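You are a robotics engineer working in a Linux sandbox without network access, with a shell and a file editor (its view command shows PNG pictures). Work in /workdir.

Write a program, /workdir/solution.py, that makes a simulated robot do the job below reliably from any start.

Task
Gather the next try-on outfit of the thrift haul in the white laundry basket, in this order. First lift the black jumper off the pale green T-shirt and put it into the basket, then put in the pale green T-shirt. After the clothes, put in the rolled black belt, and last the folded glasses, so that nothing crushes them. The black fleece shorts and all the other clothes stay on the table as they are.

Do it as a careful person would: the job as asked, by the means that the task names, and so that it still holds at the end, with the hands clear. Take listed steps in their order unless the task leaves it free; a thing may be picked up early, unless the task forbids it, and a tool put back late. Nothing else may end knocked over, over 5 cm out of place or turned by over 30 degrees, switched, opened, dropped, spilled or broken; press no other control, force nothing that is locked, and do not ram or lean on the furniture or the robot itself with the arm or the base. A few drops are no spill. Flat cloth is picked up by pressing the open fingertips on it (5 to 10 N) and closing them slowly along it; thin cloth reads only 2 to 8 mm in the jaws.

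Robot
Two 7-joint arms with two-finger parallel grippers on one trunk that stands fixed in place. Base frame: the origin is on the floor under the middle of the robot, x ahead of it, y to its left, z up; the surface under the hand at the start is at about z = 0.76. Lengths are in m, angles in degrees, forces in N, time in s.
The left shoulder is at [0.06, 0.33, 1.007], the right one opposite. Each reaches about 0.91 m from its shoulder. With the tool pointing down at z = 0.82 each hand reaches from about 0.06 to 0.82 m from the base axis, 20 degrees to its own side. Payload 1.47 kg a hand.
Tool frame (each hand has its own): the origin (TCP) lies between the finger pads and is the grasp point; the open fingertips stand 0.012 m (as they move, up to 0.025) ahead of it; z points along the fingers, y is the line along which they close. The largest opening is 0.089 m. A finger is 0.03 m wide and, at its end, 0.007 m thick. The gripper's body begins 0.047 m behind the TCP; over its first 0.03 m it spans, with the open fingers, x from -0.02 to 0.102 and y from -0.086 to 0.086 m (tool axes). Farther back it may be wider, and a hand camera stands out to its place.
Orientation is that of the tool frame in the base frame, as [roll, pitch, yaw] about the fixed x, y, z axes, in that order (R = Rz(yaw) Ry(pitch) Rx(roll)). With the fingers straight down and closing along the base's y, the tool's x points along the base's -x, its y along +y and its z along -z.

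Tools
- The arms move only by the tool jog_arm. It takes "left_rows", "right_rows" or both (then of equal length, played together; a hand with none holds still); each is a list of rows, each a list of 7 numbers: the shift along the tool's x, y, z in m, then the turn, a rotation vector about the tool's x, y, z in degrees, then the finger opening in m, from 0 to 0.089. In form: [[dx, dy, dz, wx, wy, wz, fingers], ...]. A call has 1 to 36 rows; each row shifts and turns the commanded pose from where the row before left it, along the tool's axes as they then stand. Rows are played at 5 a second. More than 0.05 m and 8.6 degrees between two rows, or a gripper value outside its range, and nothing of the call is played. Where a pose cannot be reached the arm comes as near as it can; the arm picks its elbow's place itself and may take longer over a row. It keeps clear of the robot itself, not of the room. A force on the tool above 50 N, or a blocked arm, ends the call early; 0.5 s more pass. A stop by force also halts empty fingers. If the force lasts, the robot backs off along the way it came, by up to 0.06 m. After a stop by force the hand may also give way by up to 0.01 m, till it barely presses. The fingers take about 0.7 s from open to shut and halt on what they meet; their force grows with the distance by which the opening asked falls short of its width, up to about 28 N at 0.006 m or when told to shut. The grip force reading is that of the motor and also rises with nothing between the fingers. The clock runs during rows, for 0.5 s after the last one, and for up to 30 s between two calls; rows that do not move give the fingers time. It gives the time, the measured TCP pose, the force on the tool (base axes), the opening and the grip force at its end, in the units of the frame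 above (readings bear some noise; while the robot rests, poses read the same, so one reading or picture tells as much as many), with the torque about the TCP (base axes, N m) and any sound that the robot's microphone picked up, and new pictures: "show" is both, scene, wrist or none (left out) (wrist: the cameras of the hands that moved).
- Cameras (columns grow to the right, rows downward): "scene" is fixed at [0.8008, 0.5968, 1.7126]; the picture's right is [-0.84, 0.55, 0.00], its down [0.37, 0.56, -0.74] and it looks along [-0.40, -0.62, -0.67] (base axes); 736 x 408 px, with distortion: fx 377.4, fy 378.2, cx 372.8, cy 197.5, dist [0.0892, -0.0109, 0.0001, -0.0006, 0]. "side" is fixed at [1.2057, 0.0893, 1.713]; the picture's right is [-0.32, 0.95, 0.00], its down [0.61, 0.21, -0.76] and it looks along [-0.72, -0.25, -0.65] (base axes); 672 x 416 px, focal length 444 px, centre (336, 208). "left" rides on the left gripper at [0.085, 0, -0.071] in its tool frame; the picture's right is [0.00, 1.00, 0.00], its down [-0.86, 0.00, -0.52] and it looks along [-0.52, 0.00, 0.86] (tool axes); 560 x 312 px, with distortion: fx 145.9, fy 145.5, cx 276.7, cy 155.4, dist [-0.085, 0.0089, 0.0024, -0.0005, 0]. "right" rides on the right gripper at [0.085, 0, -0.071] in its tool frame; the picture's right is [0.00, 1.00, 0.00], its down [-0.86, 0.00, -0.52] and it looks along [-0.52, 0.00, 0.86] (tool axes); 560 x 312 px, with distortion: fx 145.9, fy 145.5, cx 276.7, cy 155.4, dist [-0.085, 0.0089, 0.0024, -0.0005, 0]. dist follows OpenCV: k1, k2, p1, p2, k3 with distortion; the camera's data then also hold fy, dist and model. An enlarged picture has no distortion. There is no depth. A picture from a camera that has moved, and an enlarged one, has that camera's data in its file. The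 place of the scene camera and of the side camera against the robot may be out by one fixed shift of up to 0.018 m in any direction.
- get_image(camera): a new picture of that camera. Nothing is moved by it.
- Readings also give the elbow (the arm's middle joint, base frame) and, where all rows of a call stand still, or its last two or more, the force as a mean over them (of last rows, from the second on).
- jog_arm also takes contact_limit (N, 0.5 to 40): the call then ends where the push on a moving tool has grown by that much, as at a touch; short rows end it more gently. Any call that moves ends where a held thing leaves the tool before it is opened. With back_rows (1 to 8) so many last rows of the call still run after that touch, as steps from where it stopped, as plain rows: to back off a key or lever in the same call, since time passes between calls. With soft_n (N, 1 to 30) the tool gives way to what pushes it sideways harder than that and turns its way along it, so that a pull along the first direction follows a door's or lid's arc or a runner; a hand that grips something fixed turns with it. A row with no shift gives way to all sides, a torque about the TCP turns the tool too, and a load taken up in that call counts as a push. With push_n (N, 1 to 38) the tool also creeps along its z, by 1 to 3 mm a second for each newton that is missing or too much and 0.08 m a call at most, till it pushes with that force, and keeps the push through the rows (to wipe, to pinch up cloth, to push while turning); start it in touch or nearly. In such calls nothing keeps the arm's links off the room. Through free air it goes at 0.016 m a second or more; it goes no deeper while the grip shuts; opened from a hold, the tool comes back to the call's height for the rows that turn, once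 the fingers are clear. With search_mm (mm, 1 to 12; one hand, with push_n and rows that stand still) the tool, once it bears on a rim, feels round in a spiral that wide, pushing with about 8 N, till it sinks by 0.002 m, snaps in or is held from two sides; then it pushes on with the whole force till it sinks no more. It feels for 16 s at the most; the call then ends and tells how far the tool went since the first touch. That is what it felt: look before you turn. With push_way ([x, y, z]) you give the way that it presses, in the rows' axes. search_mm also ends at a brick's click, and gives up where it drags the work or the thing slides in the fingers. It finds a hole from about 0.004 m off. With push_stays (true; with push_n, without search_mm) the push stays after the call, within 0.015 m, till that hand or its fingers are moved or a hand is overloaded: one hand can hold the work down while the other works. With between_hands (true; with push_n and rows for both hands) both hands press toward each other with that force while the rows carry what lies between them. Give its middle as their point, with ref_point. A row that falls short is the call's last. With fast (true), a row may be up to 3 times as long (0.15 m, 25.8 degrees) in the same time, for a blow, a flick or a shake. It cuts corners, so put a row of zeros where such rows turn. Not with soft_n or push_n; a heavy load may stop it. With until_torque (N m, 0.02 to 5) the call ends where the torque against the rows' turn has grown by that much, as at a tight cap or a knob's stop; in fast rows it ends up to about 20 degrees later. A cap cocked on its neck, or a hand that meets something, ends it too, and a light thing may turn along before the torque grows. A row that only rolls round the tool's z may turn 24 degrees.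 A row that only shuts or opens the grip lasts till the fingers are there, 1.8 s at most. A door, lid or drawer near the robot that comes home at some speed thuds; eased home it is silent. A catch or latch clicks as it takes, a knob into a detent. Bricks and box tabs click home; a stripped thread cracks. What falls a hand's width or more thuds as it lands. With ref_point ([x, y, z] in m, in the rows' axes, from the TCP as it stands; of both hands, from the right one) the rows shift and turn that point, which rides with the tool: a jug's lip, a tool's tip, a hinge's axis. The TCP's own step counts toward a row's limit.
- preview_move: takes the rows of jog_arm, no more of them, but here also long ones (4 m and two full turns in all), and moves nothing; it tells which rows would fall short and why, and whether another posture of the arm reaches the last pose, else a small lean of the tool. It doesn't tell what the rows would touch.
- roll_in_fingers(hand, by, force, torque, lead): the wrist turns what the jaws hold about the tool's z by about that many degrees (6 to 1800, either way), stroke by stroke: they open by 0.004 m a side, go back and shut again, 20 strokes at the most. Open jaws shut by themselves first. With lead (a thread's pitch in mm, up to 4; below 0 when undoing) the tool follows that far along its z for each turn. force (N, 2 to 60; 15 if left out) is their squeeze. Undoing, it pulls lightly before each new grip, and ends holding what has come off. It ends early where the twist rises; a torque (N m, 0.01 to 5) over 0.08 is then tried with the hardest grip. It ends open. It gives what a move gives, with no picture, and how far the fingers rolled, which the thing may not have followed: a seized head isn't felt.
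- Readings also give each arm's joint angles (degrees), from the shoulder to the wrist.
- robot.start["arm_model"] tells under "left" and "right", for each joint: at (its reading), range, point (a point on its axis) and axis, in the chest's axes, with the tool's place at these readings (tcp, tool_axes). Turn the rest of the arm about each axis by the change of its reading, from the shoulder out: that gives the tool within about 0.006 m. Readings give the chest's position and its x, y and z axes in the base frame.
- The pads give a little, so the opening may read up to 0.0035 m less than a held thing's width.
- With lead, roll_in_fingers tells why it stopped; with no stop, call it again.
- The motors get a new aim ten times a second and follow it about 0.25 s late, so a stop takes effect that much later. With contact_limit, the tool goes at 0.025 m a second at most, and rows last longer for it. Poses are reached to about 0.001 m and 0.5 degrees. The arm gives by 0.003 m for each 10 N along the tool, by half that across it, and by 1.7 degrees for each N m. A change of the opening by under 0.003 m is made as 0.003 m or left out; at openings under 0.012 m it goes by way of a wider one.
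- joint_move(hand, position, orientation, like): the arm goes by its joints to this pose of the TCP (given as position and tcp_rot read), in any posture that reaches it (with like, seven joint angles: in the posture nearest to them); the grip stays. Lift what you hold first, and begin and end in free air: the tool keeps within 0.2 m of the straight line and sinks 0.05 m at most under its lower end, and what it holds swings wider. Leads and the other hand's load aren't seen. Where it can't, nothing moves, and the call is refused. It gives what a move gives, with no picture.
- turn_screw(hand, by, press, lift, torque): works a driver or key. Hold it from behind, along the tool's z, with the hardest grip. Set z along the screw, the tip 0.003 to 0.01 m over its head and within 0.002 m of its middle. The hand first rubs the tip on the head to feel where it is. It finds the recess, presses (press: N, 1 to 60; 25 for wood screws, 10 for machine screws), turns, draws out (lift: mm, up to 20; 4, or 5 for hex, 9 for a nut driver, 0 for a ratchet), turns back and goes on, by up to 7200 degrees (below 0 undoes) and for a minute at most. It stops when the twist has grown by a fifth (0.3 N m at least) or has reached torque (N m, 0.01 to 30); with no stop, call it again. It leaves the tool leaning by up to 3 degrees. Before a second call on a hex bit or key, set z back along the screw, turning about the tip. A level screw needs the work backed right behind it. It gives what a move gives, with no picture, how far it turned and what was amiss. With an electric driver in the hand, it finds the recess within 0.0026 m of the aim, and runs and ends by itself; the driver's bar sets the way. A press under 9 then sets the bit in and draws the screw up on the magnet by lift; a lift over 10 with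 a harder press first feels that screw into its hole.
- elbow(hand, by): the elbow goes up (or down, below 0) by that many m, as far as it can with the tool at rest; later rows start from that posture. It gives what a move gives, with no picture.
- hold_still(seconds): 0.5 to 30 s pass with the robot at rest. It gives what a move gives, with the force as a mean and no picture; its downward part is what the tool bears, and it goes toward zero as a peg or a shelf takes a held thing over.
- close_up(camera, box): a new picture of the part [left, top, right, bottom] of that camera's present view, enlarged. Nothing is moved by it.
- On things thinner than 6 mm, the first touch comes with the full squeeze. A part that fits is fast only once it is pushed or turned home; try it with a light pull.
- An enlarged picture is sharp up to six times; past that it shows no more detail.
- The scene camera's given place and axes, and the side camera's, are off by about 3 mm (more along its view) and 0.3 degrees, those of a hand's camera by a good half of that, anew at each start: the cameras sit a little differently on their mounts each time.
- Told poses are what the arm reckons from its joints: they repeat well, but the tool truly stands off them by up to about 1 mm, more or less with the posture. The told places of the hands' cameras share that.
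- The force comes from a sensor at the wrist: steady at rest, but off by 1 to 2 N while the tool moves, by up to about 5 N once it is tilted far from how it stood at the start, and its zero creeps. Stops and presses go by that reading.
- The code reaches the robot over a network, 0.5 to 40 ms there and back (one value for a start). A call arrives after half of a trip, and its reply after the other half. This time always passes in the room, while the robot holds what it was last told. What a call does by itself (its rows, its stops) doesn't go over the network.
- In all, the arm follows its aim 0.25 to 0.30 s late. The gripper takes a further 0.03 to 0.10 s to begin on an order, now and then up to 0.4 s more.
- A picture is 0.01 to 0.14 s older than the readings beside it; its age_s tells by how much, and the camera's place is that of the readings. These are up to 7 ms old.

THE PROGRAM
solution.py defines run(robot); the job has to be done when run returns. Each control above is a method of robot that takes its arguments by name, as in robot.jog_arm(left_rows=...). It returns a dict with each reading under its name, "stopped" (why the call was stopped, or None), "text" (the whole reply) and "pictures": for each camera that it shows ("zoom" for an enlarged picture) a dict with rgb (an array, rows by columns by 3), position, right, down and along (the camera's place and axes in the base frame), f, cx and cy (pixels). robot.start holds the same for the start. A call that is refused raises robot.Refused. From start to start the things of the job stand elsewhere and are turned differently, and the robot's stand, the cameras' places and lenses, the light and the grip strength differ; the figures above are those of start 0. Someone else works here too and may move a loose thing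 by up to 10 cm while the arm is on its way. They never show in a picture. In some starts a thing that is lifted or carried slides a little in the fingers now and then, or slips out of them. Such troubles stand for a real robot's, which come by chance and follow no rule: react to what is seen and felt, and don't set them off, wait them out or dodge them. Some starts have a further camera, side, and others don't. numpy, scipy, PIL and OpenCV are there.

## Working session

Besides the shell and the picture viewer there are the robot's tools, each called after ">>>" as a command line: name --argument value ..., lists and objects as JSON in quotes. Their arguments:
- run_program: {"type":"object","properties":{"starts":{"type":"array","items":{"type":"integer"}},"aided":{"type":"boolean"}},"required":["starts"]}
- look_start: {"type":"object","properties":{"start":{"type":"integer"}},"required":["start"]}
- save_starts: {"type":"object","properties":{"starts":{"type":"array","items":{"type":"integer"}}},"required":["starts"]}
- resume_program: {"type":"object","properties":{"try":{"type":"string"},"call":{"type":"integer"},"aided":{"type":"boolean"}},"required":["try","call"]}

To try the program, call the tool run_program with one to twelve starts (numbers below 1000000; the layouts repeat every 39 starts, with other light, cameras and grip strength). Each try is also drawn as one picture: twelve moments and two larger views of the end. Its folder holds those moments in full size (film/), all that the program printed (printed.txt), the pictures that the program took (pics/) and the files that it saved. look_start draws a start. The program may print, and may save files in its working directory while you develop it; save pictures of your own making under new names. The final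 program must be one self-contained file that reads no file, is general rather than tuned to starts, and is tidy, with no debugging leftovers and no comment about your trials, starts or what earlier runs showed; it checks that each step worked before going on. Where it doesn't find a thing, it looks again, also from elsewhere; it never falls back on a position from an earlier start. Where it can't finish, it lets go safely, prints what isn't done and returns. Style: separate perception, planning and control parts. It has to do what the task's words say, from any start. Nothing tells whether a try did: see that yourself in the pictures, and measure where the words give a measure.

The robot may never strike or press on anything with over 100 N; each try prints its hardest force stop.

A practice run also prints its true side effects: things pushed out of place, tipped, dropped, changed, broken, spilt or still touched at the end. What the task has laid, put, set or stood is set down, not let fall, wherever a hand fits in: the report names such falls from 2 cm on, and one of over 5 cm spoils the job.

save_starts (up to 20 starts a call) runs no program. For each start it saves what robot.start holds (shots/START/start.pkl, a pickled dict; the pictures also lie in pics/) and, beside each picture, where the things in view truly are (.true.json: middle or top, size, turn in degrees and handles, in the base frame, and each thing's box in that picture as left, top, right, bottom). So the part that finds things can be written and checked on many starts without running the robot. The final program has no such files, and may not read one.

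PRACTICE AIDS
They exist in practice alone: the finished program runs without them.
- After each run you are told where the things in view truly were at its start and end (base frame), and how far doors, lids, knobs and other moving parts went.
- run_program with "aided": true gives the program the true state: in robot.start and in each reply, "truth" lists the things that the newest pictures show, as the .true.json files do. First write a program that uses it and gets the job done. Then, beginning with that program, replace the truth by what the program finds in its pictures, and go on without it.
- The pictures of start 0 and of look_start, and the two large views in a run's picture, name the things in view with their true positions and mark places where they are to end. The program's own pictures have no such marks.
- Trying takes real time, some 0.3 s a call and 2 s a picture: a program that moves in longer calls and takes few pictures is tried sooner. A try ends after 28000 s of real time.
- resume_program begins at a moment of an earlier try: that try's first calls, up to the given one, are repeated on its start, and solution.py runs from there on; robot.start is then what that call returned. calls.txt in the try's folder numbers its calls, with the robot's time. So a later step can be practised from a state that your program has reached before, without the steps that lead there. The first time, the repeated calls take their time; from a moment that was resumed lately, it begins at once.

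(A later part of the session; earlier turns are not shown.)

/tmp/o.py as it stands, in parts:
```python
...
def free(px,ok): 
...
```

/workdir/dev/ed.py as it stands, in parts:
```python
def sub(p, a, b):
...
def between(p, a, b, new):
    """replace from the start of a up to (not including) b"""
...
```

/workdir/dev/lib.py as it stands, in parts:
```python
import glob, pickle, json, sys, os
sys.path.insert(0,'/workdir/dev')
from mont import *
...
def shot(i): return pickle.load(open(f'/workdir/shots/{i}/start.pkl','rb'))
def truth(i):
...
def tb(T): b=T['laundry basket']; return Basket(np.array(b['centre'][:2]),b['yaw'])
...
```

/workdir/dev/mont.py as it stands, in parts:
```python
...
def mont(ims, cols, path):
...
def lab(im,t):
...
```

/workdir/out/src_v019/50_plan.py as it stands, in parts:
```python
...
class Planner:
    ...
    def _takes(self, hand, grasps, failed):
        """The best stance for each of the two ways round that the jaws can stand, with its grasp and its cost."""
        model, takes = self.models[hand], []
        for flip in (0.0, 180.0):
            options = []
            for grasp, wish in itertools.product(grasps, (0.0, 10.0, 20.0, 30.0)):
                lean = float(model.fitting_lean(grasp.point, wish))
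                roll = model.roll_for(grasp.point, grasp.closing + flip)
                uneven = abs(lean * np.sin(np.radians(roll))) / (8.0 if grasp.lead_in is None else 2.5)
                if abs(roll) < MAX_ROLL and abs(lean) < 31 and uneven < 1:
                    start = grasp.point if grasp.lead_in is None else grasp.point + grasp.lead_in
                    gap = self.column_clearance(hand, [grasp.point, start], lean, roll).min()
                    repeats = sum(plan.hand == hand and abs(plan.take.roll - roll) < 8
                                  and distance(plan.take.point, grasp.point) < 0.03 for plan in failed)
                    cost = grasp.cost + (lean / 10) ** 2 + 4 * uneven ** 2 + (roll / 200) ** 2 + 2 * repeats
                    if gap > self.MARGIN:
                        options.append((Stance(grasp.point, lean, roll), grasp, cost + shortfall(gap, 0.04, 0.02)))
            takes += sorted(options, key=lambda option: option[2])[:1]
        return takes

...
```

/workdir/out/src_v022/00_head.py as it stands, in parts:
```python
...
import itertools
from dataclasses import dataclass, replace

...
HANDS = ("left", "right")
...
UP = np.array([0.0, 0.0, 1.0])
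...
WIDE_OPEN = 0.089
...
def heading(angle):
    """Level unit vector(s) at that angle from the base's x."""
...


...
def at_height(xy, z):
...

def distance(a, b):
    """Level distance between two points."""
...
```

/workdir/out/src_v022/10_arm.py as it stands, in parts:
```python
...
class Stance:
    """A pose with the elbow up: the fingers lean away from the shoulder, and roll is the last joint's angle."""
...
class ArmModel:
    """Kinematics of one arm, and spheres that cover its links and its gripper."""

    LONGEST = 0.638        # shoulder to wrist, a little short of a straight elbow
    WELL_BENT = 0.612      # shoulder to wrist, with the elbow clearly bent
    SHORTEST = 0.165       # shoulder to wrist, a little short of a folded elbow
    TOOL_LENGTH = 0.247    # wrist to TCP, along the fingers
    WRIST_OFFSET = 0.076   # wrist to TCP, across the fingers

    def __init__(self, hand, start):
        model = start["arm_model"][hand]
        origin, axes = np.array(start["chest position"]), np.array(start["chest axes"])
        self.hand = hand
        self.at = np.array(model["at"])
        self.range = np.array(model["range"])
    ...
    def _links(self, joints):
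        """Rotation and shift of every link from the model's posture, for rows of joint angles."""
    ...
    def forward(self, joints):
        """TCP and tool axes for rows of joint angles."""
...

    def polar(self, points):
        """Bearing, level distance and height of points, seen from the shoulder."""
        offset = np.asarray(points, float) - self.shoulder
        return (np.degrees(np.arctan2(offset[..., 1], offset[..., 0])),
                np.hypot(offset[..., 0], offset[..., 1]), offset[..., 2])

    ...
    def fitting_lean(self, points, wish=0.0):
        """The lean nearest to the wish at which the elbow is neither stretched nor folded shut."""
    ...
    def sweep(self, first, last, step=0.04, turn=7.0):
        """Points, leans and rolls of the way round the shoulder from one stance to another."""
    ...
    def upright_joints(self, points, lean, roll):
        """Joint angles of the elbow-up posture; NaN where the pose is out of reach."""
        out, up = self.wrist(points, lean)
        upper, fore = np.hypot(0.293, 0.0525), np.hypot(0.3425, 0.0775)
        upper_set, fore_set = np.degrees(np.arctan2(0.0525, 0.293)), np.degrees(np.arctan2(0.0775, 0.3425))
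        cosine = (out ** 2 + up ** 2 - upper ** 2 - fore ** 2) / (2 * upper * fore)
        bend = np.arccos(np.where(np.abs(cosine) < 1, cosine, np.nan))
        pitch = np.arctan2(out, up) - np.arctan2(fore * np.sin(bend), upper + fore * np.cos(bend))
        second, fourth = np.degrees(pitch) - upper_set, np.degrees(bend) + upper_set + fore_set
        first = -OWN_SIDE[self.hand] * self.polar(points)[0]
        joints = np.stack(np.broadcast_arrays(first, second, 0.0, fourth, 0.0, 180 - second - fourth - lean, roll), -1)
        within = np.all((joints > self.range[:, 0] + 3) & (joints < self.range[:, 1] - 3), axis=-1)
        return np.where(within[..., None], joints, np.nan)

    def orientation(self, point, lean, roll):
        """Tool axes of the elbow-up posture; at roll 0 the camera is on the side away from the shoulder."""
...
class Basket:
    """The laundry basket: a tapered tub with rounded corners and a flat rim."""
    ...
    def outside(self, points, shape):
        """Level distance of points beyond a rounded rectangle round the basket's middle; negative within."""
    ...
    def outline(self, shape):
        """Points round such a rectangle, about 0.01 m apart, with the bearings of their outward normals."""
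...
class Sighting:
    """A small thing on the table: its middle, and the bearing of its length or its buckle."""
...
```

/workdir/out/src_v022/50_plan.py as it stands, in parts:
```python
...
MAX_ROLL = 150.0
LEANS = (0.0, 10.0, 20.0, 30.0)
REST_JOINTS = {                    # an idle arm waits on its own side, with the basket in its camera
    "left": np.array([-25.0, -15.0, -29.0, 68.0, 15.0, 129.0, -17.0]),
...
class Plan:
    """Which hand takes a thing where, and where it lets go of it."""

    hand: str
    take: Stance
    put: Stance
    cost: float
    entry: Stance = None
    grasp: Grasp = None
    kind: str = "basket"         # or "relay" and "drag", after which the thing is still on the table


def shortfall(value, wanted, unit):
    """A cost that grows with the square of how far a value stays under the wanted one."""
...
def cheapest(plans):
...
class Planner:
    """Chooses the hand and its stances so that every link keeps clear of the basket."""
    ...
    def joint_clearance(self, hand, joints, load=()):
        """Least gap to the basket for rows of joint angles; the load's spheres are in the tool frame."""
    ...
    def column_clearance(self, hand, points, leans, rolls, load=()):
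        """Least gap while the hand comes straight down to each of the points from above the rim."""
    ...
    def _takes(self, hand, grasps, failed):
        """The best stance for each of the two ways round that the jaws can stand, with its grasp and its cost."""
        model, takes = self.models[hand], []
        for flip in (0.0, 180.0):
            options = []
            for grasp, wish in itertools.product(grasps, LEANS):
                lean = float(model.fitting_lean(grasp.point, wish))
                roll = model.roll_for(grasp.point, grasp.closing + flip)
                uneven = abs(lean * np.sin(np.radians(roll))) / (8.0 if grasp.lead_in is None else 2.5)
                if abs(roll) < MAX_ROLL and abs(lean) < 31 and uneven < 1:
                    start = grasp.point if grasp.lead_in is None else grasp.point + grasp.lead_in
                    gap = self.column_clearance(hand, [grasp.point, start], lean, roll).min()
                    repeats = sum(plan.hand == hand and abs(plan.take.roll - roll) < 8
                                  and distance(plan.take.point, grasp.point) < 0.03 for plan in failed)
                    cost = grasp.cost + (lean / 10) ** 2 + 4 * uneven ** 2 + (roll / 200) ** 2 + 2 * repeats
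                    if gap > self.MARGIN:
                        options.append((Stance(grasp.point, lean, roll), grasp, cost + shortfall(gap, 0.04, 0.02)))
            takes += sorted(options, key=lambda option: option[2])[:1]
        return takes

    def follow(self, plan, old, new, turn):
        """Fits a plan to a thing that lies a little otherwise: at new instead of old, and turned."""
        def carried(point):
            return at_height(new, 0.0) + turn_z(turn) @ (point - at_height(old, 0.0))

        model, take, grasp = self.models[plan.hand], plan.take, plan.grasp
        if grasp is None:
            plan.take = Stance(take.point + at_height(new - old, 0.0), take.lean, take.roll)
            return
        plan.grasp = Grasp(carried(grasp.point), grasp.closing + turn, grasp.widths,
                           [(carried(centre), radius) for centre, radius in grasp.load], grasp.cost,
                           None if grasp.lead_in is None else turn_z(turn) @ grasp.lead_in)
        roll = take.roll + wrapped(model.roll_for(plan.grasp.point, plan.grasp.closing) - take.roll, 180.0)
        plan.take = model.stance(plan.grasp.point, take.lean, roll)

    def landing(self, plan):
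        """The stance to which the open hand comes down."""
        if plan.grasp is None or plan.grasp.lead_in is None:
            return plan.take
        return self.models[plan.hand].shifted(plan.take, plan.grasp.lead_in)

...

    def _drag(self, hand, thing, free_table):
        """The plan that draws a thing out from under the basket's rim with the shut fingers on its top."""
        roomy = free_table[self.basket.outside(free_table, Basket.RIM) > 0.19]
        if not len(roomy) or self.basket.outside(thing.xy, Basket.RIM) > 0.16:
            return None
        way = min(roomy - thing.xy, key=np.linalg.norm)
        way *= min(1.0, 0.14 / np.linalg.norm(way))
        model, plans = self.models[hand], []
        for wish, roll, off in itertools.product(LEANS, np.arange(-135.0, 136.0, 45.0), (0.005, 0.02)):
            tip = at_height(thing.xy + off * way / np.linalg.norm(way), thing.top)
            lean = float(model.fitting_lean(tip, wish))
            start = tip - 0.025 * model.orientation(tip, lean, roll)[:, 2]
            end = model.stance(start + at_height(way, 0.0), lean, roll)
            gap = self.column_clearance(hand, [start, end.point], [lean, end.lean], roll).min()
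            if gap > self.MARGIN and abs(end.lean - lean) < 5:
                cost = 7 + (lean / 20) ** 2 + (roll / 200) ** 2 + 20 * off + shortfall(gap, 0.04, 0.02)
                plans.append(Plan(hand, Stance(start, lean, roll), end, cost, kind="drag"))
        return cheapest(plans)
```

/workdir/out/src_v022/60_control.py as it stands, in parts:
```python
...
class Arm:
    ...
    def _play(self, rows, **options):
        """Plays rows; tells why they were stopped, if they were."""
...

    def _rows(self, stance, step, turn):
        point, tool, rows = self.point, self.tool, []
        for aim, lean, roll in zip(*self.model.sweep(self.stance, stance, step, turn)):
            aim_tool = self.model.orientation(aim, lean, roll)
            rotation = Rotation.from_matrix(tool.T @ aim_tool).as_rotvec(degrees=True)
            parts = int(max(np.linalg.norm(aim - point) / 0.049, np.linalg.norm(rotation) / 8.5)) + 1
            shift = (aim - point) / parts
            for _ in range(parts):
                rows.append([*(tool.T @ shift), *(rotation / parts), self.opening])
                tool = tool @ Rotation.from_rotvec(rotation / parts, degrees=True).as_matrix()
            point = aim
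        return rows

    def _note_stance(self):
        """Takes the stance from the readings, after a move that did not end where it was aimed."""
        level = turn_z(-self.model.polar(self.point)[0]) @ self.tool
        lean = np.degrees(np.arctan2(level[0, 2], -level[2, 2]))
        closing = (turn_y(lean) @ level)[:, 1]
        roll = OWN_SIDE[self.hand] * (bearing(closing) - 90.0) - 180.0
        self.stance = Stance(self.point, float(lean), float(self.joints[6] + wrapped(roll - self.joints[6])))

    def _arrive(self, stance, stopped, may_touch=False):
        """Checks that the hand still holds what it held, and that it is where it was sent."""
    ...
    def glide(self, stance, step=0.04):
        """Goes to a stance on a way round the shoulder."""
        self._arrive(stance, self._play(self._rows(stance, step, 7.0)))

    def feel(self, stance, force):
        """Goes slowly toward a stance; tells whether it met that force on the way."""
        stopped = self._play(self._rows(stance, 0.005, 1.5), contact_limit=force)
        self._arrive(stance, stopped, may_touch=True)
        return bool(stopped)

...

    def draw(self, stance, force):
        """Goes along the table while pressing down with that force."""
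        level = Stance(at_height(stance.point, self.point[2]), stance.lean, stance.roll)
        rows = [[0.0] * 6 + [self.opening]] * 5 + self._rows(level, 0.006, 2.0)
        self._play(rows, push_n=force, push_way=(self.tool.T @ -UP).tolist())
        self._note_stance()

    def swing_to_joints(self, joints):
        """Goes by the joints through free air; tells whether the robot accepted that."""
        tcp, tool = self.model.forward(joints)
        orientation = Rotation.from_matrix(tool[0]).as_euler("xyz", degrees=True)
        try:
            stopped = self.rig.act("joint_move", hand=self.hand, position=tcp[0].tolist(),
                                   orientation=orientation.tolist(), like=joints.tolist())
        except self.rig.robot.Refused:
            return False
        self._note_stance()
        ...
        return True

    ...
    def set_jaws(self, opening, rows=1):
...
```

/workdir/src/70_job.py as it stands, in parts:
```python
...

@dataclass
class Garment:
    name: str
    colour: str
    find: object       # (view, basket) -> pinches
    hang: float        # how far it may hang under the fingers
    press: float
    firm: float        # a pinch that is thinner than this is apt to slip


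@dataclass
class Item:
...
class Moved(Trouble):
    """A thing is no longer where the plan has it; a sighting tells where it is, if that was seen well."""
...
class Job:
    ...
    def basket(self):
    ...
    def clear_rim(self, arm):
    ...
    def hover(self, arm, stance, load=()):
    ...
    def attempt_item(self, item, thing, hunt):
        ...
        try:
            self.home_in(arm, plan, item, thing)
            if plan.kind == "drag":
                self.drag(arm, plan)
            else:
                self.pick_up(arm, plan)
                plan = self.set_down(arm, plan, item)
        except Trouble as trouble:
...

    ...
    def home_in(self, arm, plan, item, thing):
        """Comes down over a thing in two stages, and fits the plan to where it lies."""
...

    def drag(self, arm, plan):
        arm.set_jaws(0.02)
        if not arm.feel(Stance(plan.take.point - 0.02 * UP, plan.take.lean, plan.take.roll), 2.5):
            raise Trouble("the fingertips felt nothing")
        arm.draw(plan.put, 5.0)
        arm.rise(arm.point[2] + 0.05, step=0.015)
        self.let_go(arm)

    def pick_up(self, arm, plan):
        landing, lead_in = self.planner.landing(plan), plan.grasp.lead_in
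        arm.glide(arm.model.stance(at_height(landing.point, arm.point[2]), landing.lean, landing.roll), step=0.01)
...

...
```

View /workdir/out/a.png

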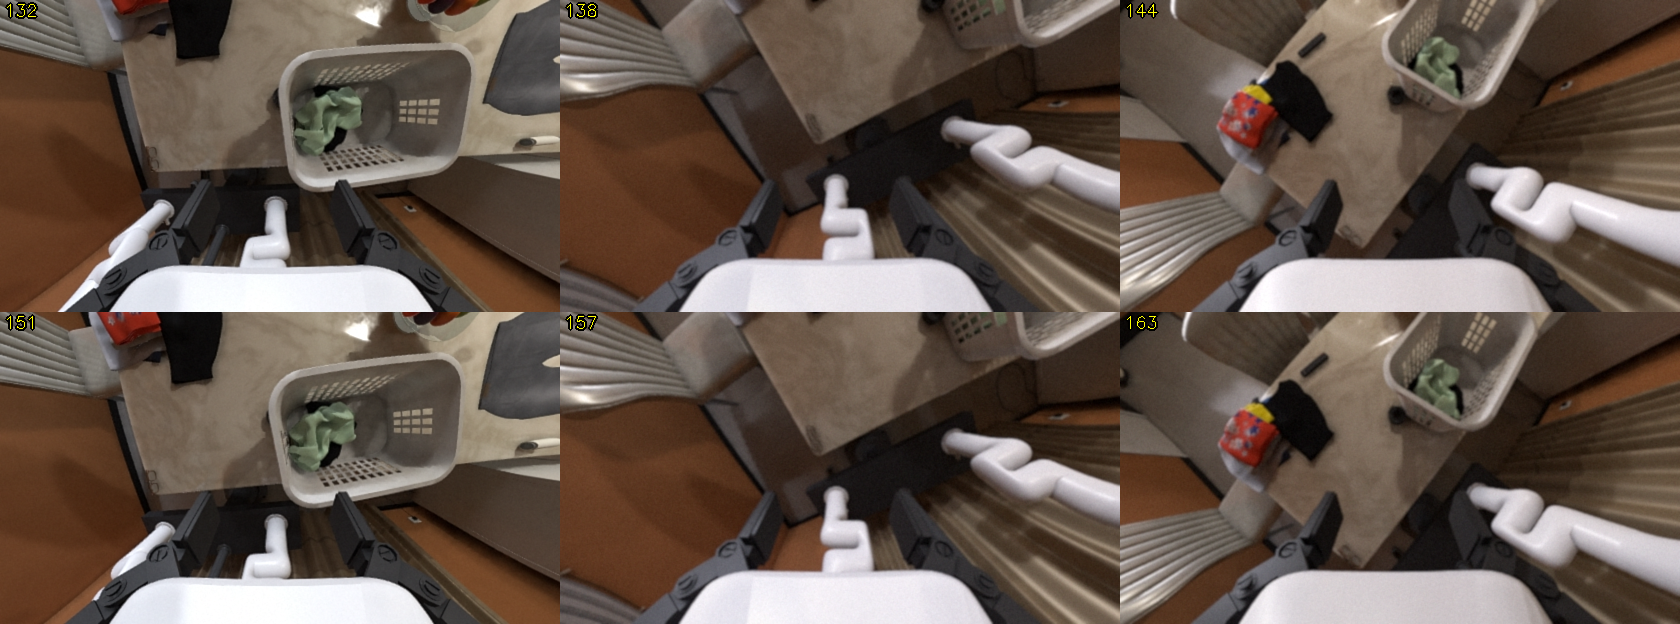

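```bash
cd /workdir && python3 - <<'E'
import sys; sys.path.insert(0,'/workdir/dev')
from ed import *
sub('src/10_arm.py','''    def polar(self, points):''','''    def solve(self, joints, points, tools):
        """Joint angles near the given rows that bring the tool to these poses; NaN where there are none."""
        joints = np.array(joints, float)
        for _ in range(14):
            (turns, shifts), (tcp, tool) = self._links(joints), self.forward(joints)
            axes = np.einsum("njab,jb->nja", turns, self.axes)
            levers = tcp[:, None] - np.einsum("njab,jb->nja", turns, self.points) - shifts
            miss = np.hstack([points - tcp, Rotation.from_matrix(tools @ tool.transpose(0, 2, 1)).as_rotvec()])
            inverse = np.linalg.pinv(np.concatenate([np.cross(axes, levers), axes], axis=-1))
            step = np.degrees(np.einsum("nej,ne->nj", inverse, miss))
            joints += step / np.maximum(np.abs(step).max(axis=1, keepdims=True) / 10, 1)
        good = (np.linalg.norm(miss, axis=1) < 0.002) & (joints[:, 3] > self.LEAST_BEND) & self._allows(joints)
        return np.where(good[:, None], joints, np.nan)

    def _allows(self, joints):
        return np.all((joints > self.range[:, 0] + 3) & (joints < self.range[:, 1] - 3), axis=-1)

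    def polar(self, points):''')
sub('src/10_arm.py','''        within = np.all((joints > self.range[:, 0] + 3) & (joints < self.range[:, 1] - 3), axis=-1)
        return np.where(within[..., None], joints, np.nan)
''','''        return np.where(self._allows(joints)[..., None], joints, np.nan)
''')
sub('src/10_arm.py','''    TOOL_LENGTH = 0.247 ''','''    LEAST_BEND = 42.0      # the elbow's reading, a little short of straight
    TOOL_LENGTH = 0.247 ''')
sub('src/50_plan.py','''@dataclass
class Claim:''','''@dataclass
class Stroke:
    """A straight way on which the shut fingers draw a thing along the table by its top."""

    start: np.ndarray
    end: np.ndarray
    tool: np.ndarray


@dataclass
class Claim:''')
sub('src/50_plan.py','''    grasp: Grasp = None
    kind''','''    grasp: Grasp = None
    stroke: Stroke = None
    kind''')
sub('src/50_plan.py','''        if grasp is None:
            plan.take = Stance(take.point + at_height(new - old, 0.0), take.lean, take.roll)
            return
''','')
sub('src/50_plan.py','if plan.grasp is None or plan.grasp.lead_in is None:','if plan.grasp.lead_in is None:')
between('src/50_plan.py','''    def _drag(self, hand''',None,'''    def _drag(self, hand, thing, free_table):
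        """The plan that draws a thing out from under the basket's rim; the fingers slant in toward it."""
        model = self.models[hand]
        roomy = free_table[(self.basket.outside(free_table, Basket.RIM) > 0.19)
                           & (np.abs(model.fitting_lean(at_height(free_table, thing.top + 0.06))) < 15)]
        if not len(roomy) or self.basket.outside(thing.xy, Basket.RIM) > 0.16:
            return None
        goal = min(roomy, key=lambda xy: distance(xy, thing.xy))
        wall, normals = self.basket.outline(Basket.FLOOR)
        outward = heading(normals[np.argmin(np.linalg.norm(wall - thing.xy, axis=1))])
        plans = []
        for roll, slant, off in itertools.product(np.arange(-135.0, 136.0, 45.0), (0, 12, 24, 36), (0.005, 0.02)):
            outer = model.stance(at_height(goal, thing.top + 0.06), 0.0, roll)
            slanting = Rotation.from_rotvec(slant * np.cross(UP, at_height(outward, 0.0)), degrees=True)
            tool = slanting.as_matrix() @ model.orientation(outer.point, outer.lean, roll)
            tips = at_height([thing.xy + off * outward, goal], thing.top)
            cost = 7 + (slant / 24) ** 2 + (outer.lean / 20) ** 2 + (roll / 200) ** 2 + 20 * off
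            plans.append(Plan(hand, outer, outer, cost, stroke=Stroke(*(tips - 0.025 * tool[:, 2]), tool), kind="drag"))
        for plan, gap in zip(plans, self._stroke_clearance(hand, plans)):
            plan.cost += shortfall(gap, 0.04, 0.02) if gap > self.MARGIN else np.inf
        return cheapest(plan for plan in plans if np.isfinite(plan.cost))

    def _stroke_clearance(self, hand, plans):
        """Least gap while the hand comes down over the end of each stroke, reaches in and draws back."""
        model = self.models[hand]
        points, leans, rolls = map(np.array, zip(*((plan.take.point, plan.take.lean, plan.take.roll) for plan in plans)))
        starts, ends, tools = map(np.array, zip(*(astuple(plan.stroke) for plan in plans)))
        gaps = self.column_clearance(hand, points, leans, rolls)
        joints = model.upright_joints(points, leans, rolls)
        for aims in (points, starts + 0.04 * UP, starts, (starts + ends) / 2, ends):
            live = gaps > 0
            if live.any():
                joints[live] = model.solve(joints[live], aims[live], tools[live])
                gaps[live] = np.minimum(gaps[live], self.joint_clearance(hand, joints[live]))
        return gaps
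''')
sub('src/00_head.py','import dataclass, replace','import astuple, dataclass, replace')
sub('src/50_plan.py','''LEANS = (0.0, 10.0, 20.0, 30.0)
''','')
sub('src/50_plan.py','itertools.product(grasps, LEANS)','itertools.product(grasps, (0.0, 10.0, 20.0, 30.0))')
between('src/60_control.py','''    def _rows(self, stance''','''    def _note_stance''','''    def _rows(self, poses, step=0.049, turn=8.5):
        """Rows that lead from the present pose through pairs of a point and tool axes."""
        point, tool, rows = self.point, self.tool, []
        for aim, aim_tool in poses:
            rotation = Rotation.from_matrix(tool.T @ aim_tool).as_rotvec(degrees=True)
            parts = int(max(np.linalg.norm(aim - point) / step, np.linalg.norm(rotation) / turn)) + 1
            shift = (aim - point) / parts
            for _ in range(parts):
                rows.append([*(tool.T @ shift), *(rotation / parts), self.opening])
                tool = tool @ Rotation.from_rotvec(rotation / parts, degrees=True).as_matrix()
            point = aim
        return rows

    def _sweep_rows(self, stance, step, turn):
        way = zip(*self.model.sweep(self.stance, stance, step, turn))
        return self._rows((point, self.model.orientation(point, lean, roll)) for point, lean, roll in way)

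''')
sub('src/60_control.py','self._rows(stance, step, 7.0)','self._sweep_rows(stance, step, 7.0)')
sub('src/60_control.py','self._rows(stance, 0.005, 1.5)','self._sweep_rows(stance, 0.005, 1.5)')
between('src/60_control.py','''    def draw(self''','''    def swing_to_joints''','''    def draw(self, stroke, force):
        """Reaches in from the present stance, presses on a thing and draws it out; tells whether it was felt."""
        stance, tool = self.stance, stroke.tool
        self._play(self._rows([(stance.point, tool)], turn=5.0))
        self._play(self._rows([(stroke.start + 0.03 * UP, tool)], 0.01), contact_limit=6.0)
        felt = bool(self._play(self._rows([(stroke.start - 0.02 * UP, tool)], 0.005), contact_limit=2.5))
        if felt:
            rows = [[0.0] * 6 + [self.opening]] * 5 + self._rows([(at_height(stroke.end, self.point[2]), tool)], 0.008)
            self._play(rows, push_n=force, push_way=(tool.T @ -UP).tolist())
        back = [(at_height(self.point, stroke.start[2] + 0.04), tool), (stance.point, tool),
                (stance.point, self.model.orientation(stance.point, stance.lean, stance.roll))]
        self._arrive(stance, self._play(self._rows(back, 0.015, 5.0)))
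        return felt

''')
between('src/70_job.py','''    def drag(self, arm''','''    def pick_up''','''    def drag(self, arm, plan):
        self.hover(arm, plan.take)
        arm.set_jaws(0.02)
        arm.glide(plan.take, step=0.03)
        if not arm.draw(plan.stroke, 5.0):
            raise Moved("the fingertips felt nothing")
        self.clear_rim(arm)
        arm.set_jaws(WIDE_OPEN)

''')
sub('src/70_job.py','''            self.home_in(arm, plan, item, thing)
            if plan.kind == "drag":
                self.drag(arm, plan)
            else:
''','''            if plan.kind == "drag":
                self.drag(arm, plan)
            else:
                self.home_in(arm, plan, item, thing)
''')
E
cat > dev/drag_test.py <<'E'
"""for places along the basket's wall: which plan is there?"""
import sys,time; sys.path.insert(0,'/workdir/dev')
from lib import *
class Fake:
    def depth(s,l): return -.05+np.zeros(np.shape(l)[:-1])
ims=[]
for i in map(int,sys.argv[1:]):
    s=shot(i); T=truth(i); M={h:ArmModel(h,s) for h in HANDS}; B=tb(T); P=Planner(M,B); P.contents=Fake()
    c0=np.array(T['black jumper']['centre'][:2]); free=np.mgrid[-.25:.06:.02, -.3:.15:.02].reshape(2, -1).T + c0; free=free[B.outside(free,Basket.RIM)>.1]
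    im=np.full((260,300,3),255,'u1'); px=lambda p:(int(90-230*p[1]),int(250-230*p[0]))
    cv2.polylines(im,[np.array([px(p) for p in B.outline(Basket.RIM)[0]])],True,(0,0,0))
    for p in free: cv2.circle(im,px(p),1,(200,200,200),-1)
    for h in HANDS: cv2.circle(im,px(M[h].shoulder),4,(0,0,0),-1)
    W,N=B.outline(Basket.FLOOR); t0=time.time(); k=0
    for d in (.046,.11):
        for w,n in list(zip(W,N))[::6]:
            xy=w+d*heading(n)
            if xy[1]<B.centre[1]-.05: continue
            p=cheapest(P._drag(h,Sighting(xy,0.),free) for h in HANDS); k+=1
            cv2.circle(im,px(xy),3,(0,0,255) if p is None else (0,160,0) if p.hand=='left' else (255,0,0),-1)
    ims.append(lab(im,'%d %.2fs'%(i,(time.time()-t0)/k)))
mont(ims,5,'/workdir/out/a.png')
E
awk 'length>120{print FILENAME": "FNR": "$0}' src/*.py; python3 dev/drag_test.py 28 0 2 3 7 8 13 16 26 38 33 25 1 9 22
```

```text
src/50_plan.py: 416:         points, leans, rolls = map(np.array, zip(*((plan.take.point, plan.take.lean, plan.take.roll) for plan in plans)))
```

View /workdir/out/a.png

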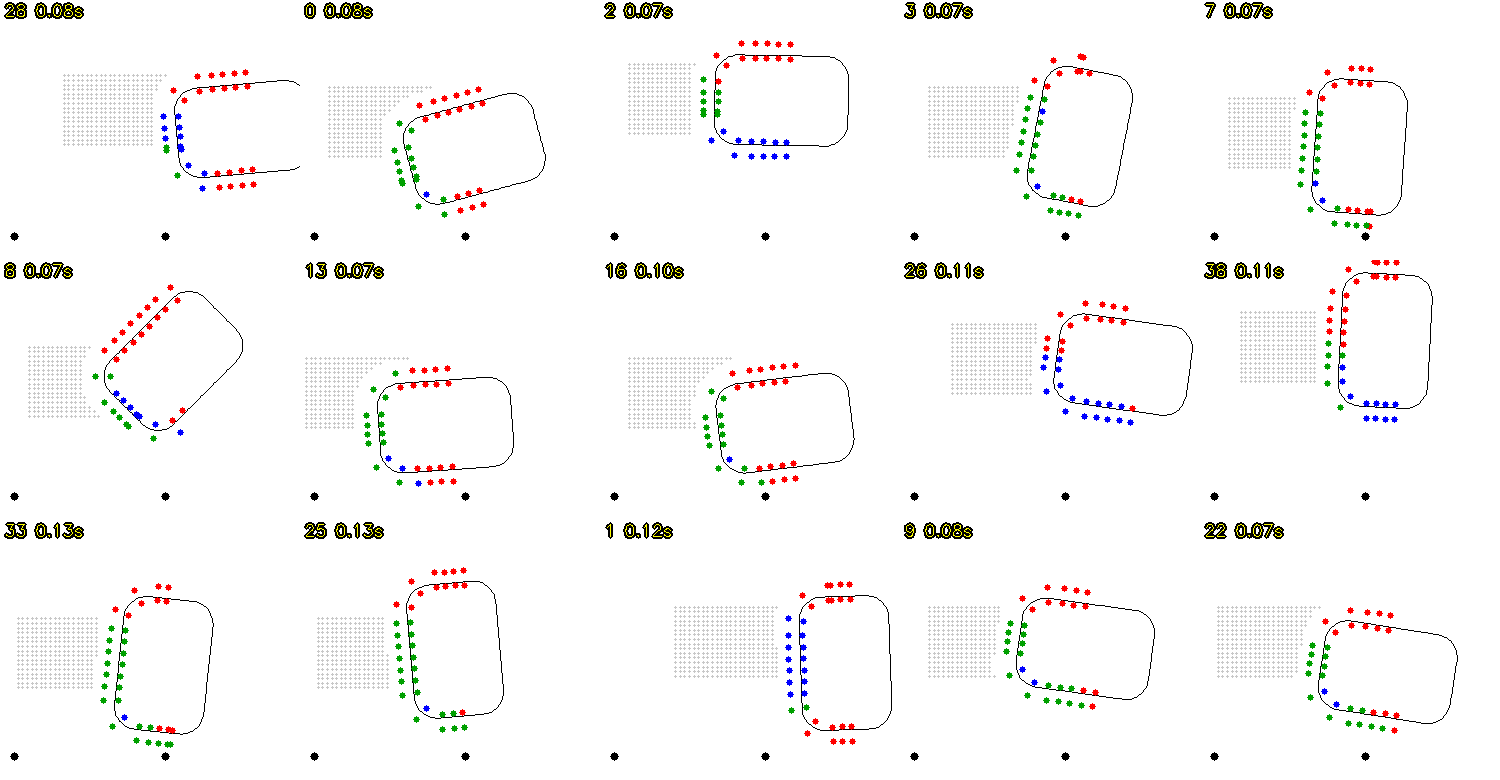

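```bash
cd /workdir && ls src dev out && wc -l src/*.py && awk 'length>120{print FILENAME": "FNR}' src/*.py
```

```text
dev:
aided.py
base.py
cache.py
calls.py
cases.py
drag_test.py
ed.py
eval_edge.py
eval_glasses.py
exp_belt.py
exp_edge.py
exp_jm.py
exp_slip.py
exp_slip2.py
exp_slip3.py
free_test.py
gaps.py
grips.py
heaps.py
heaps2.py
heaps3.py
hold.py
ids.py
lib.py
m.py
mont.py
only_small.py
pinches.py
plan_test.py
pp.py
settle.py
spy.py
tail.sh
trace.py

out:
a.png
b.png
m_scene.png
m_side.png
src_v018
src_v019
src_v022

src:
00_head.py
10_arm.py
20_view.py
25_basket.py
30_cloth.py
35_small.py
50_plan.py
60_control.py
70_job.py
   57 src/00_head.py
  272 src/10_arm.py
  129 src/20_view.py
   77 src/25_basket.py
  161 src/30_cloth.py
  160 src/35_small.py
  425 src/50_plan.py
  235 src/60_control.py
  450 src/70_job.py
 1966 total
src/50_plan.py: 416
```

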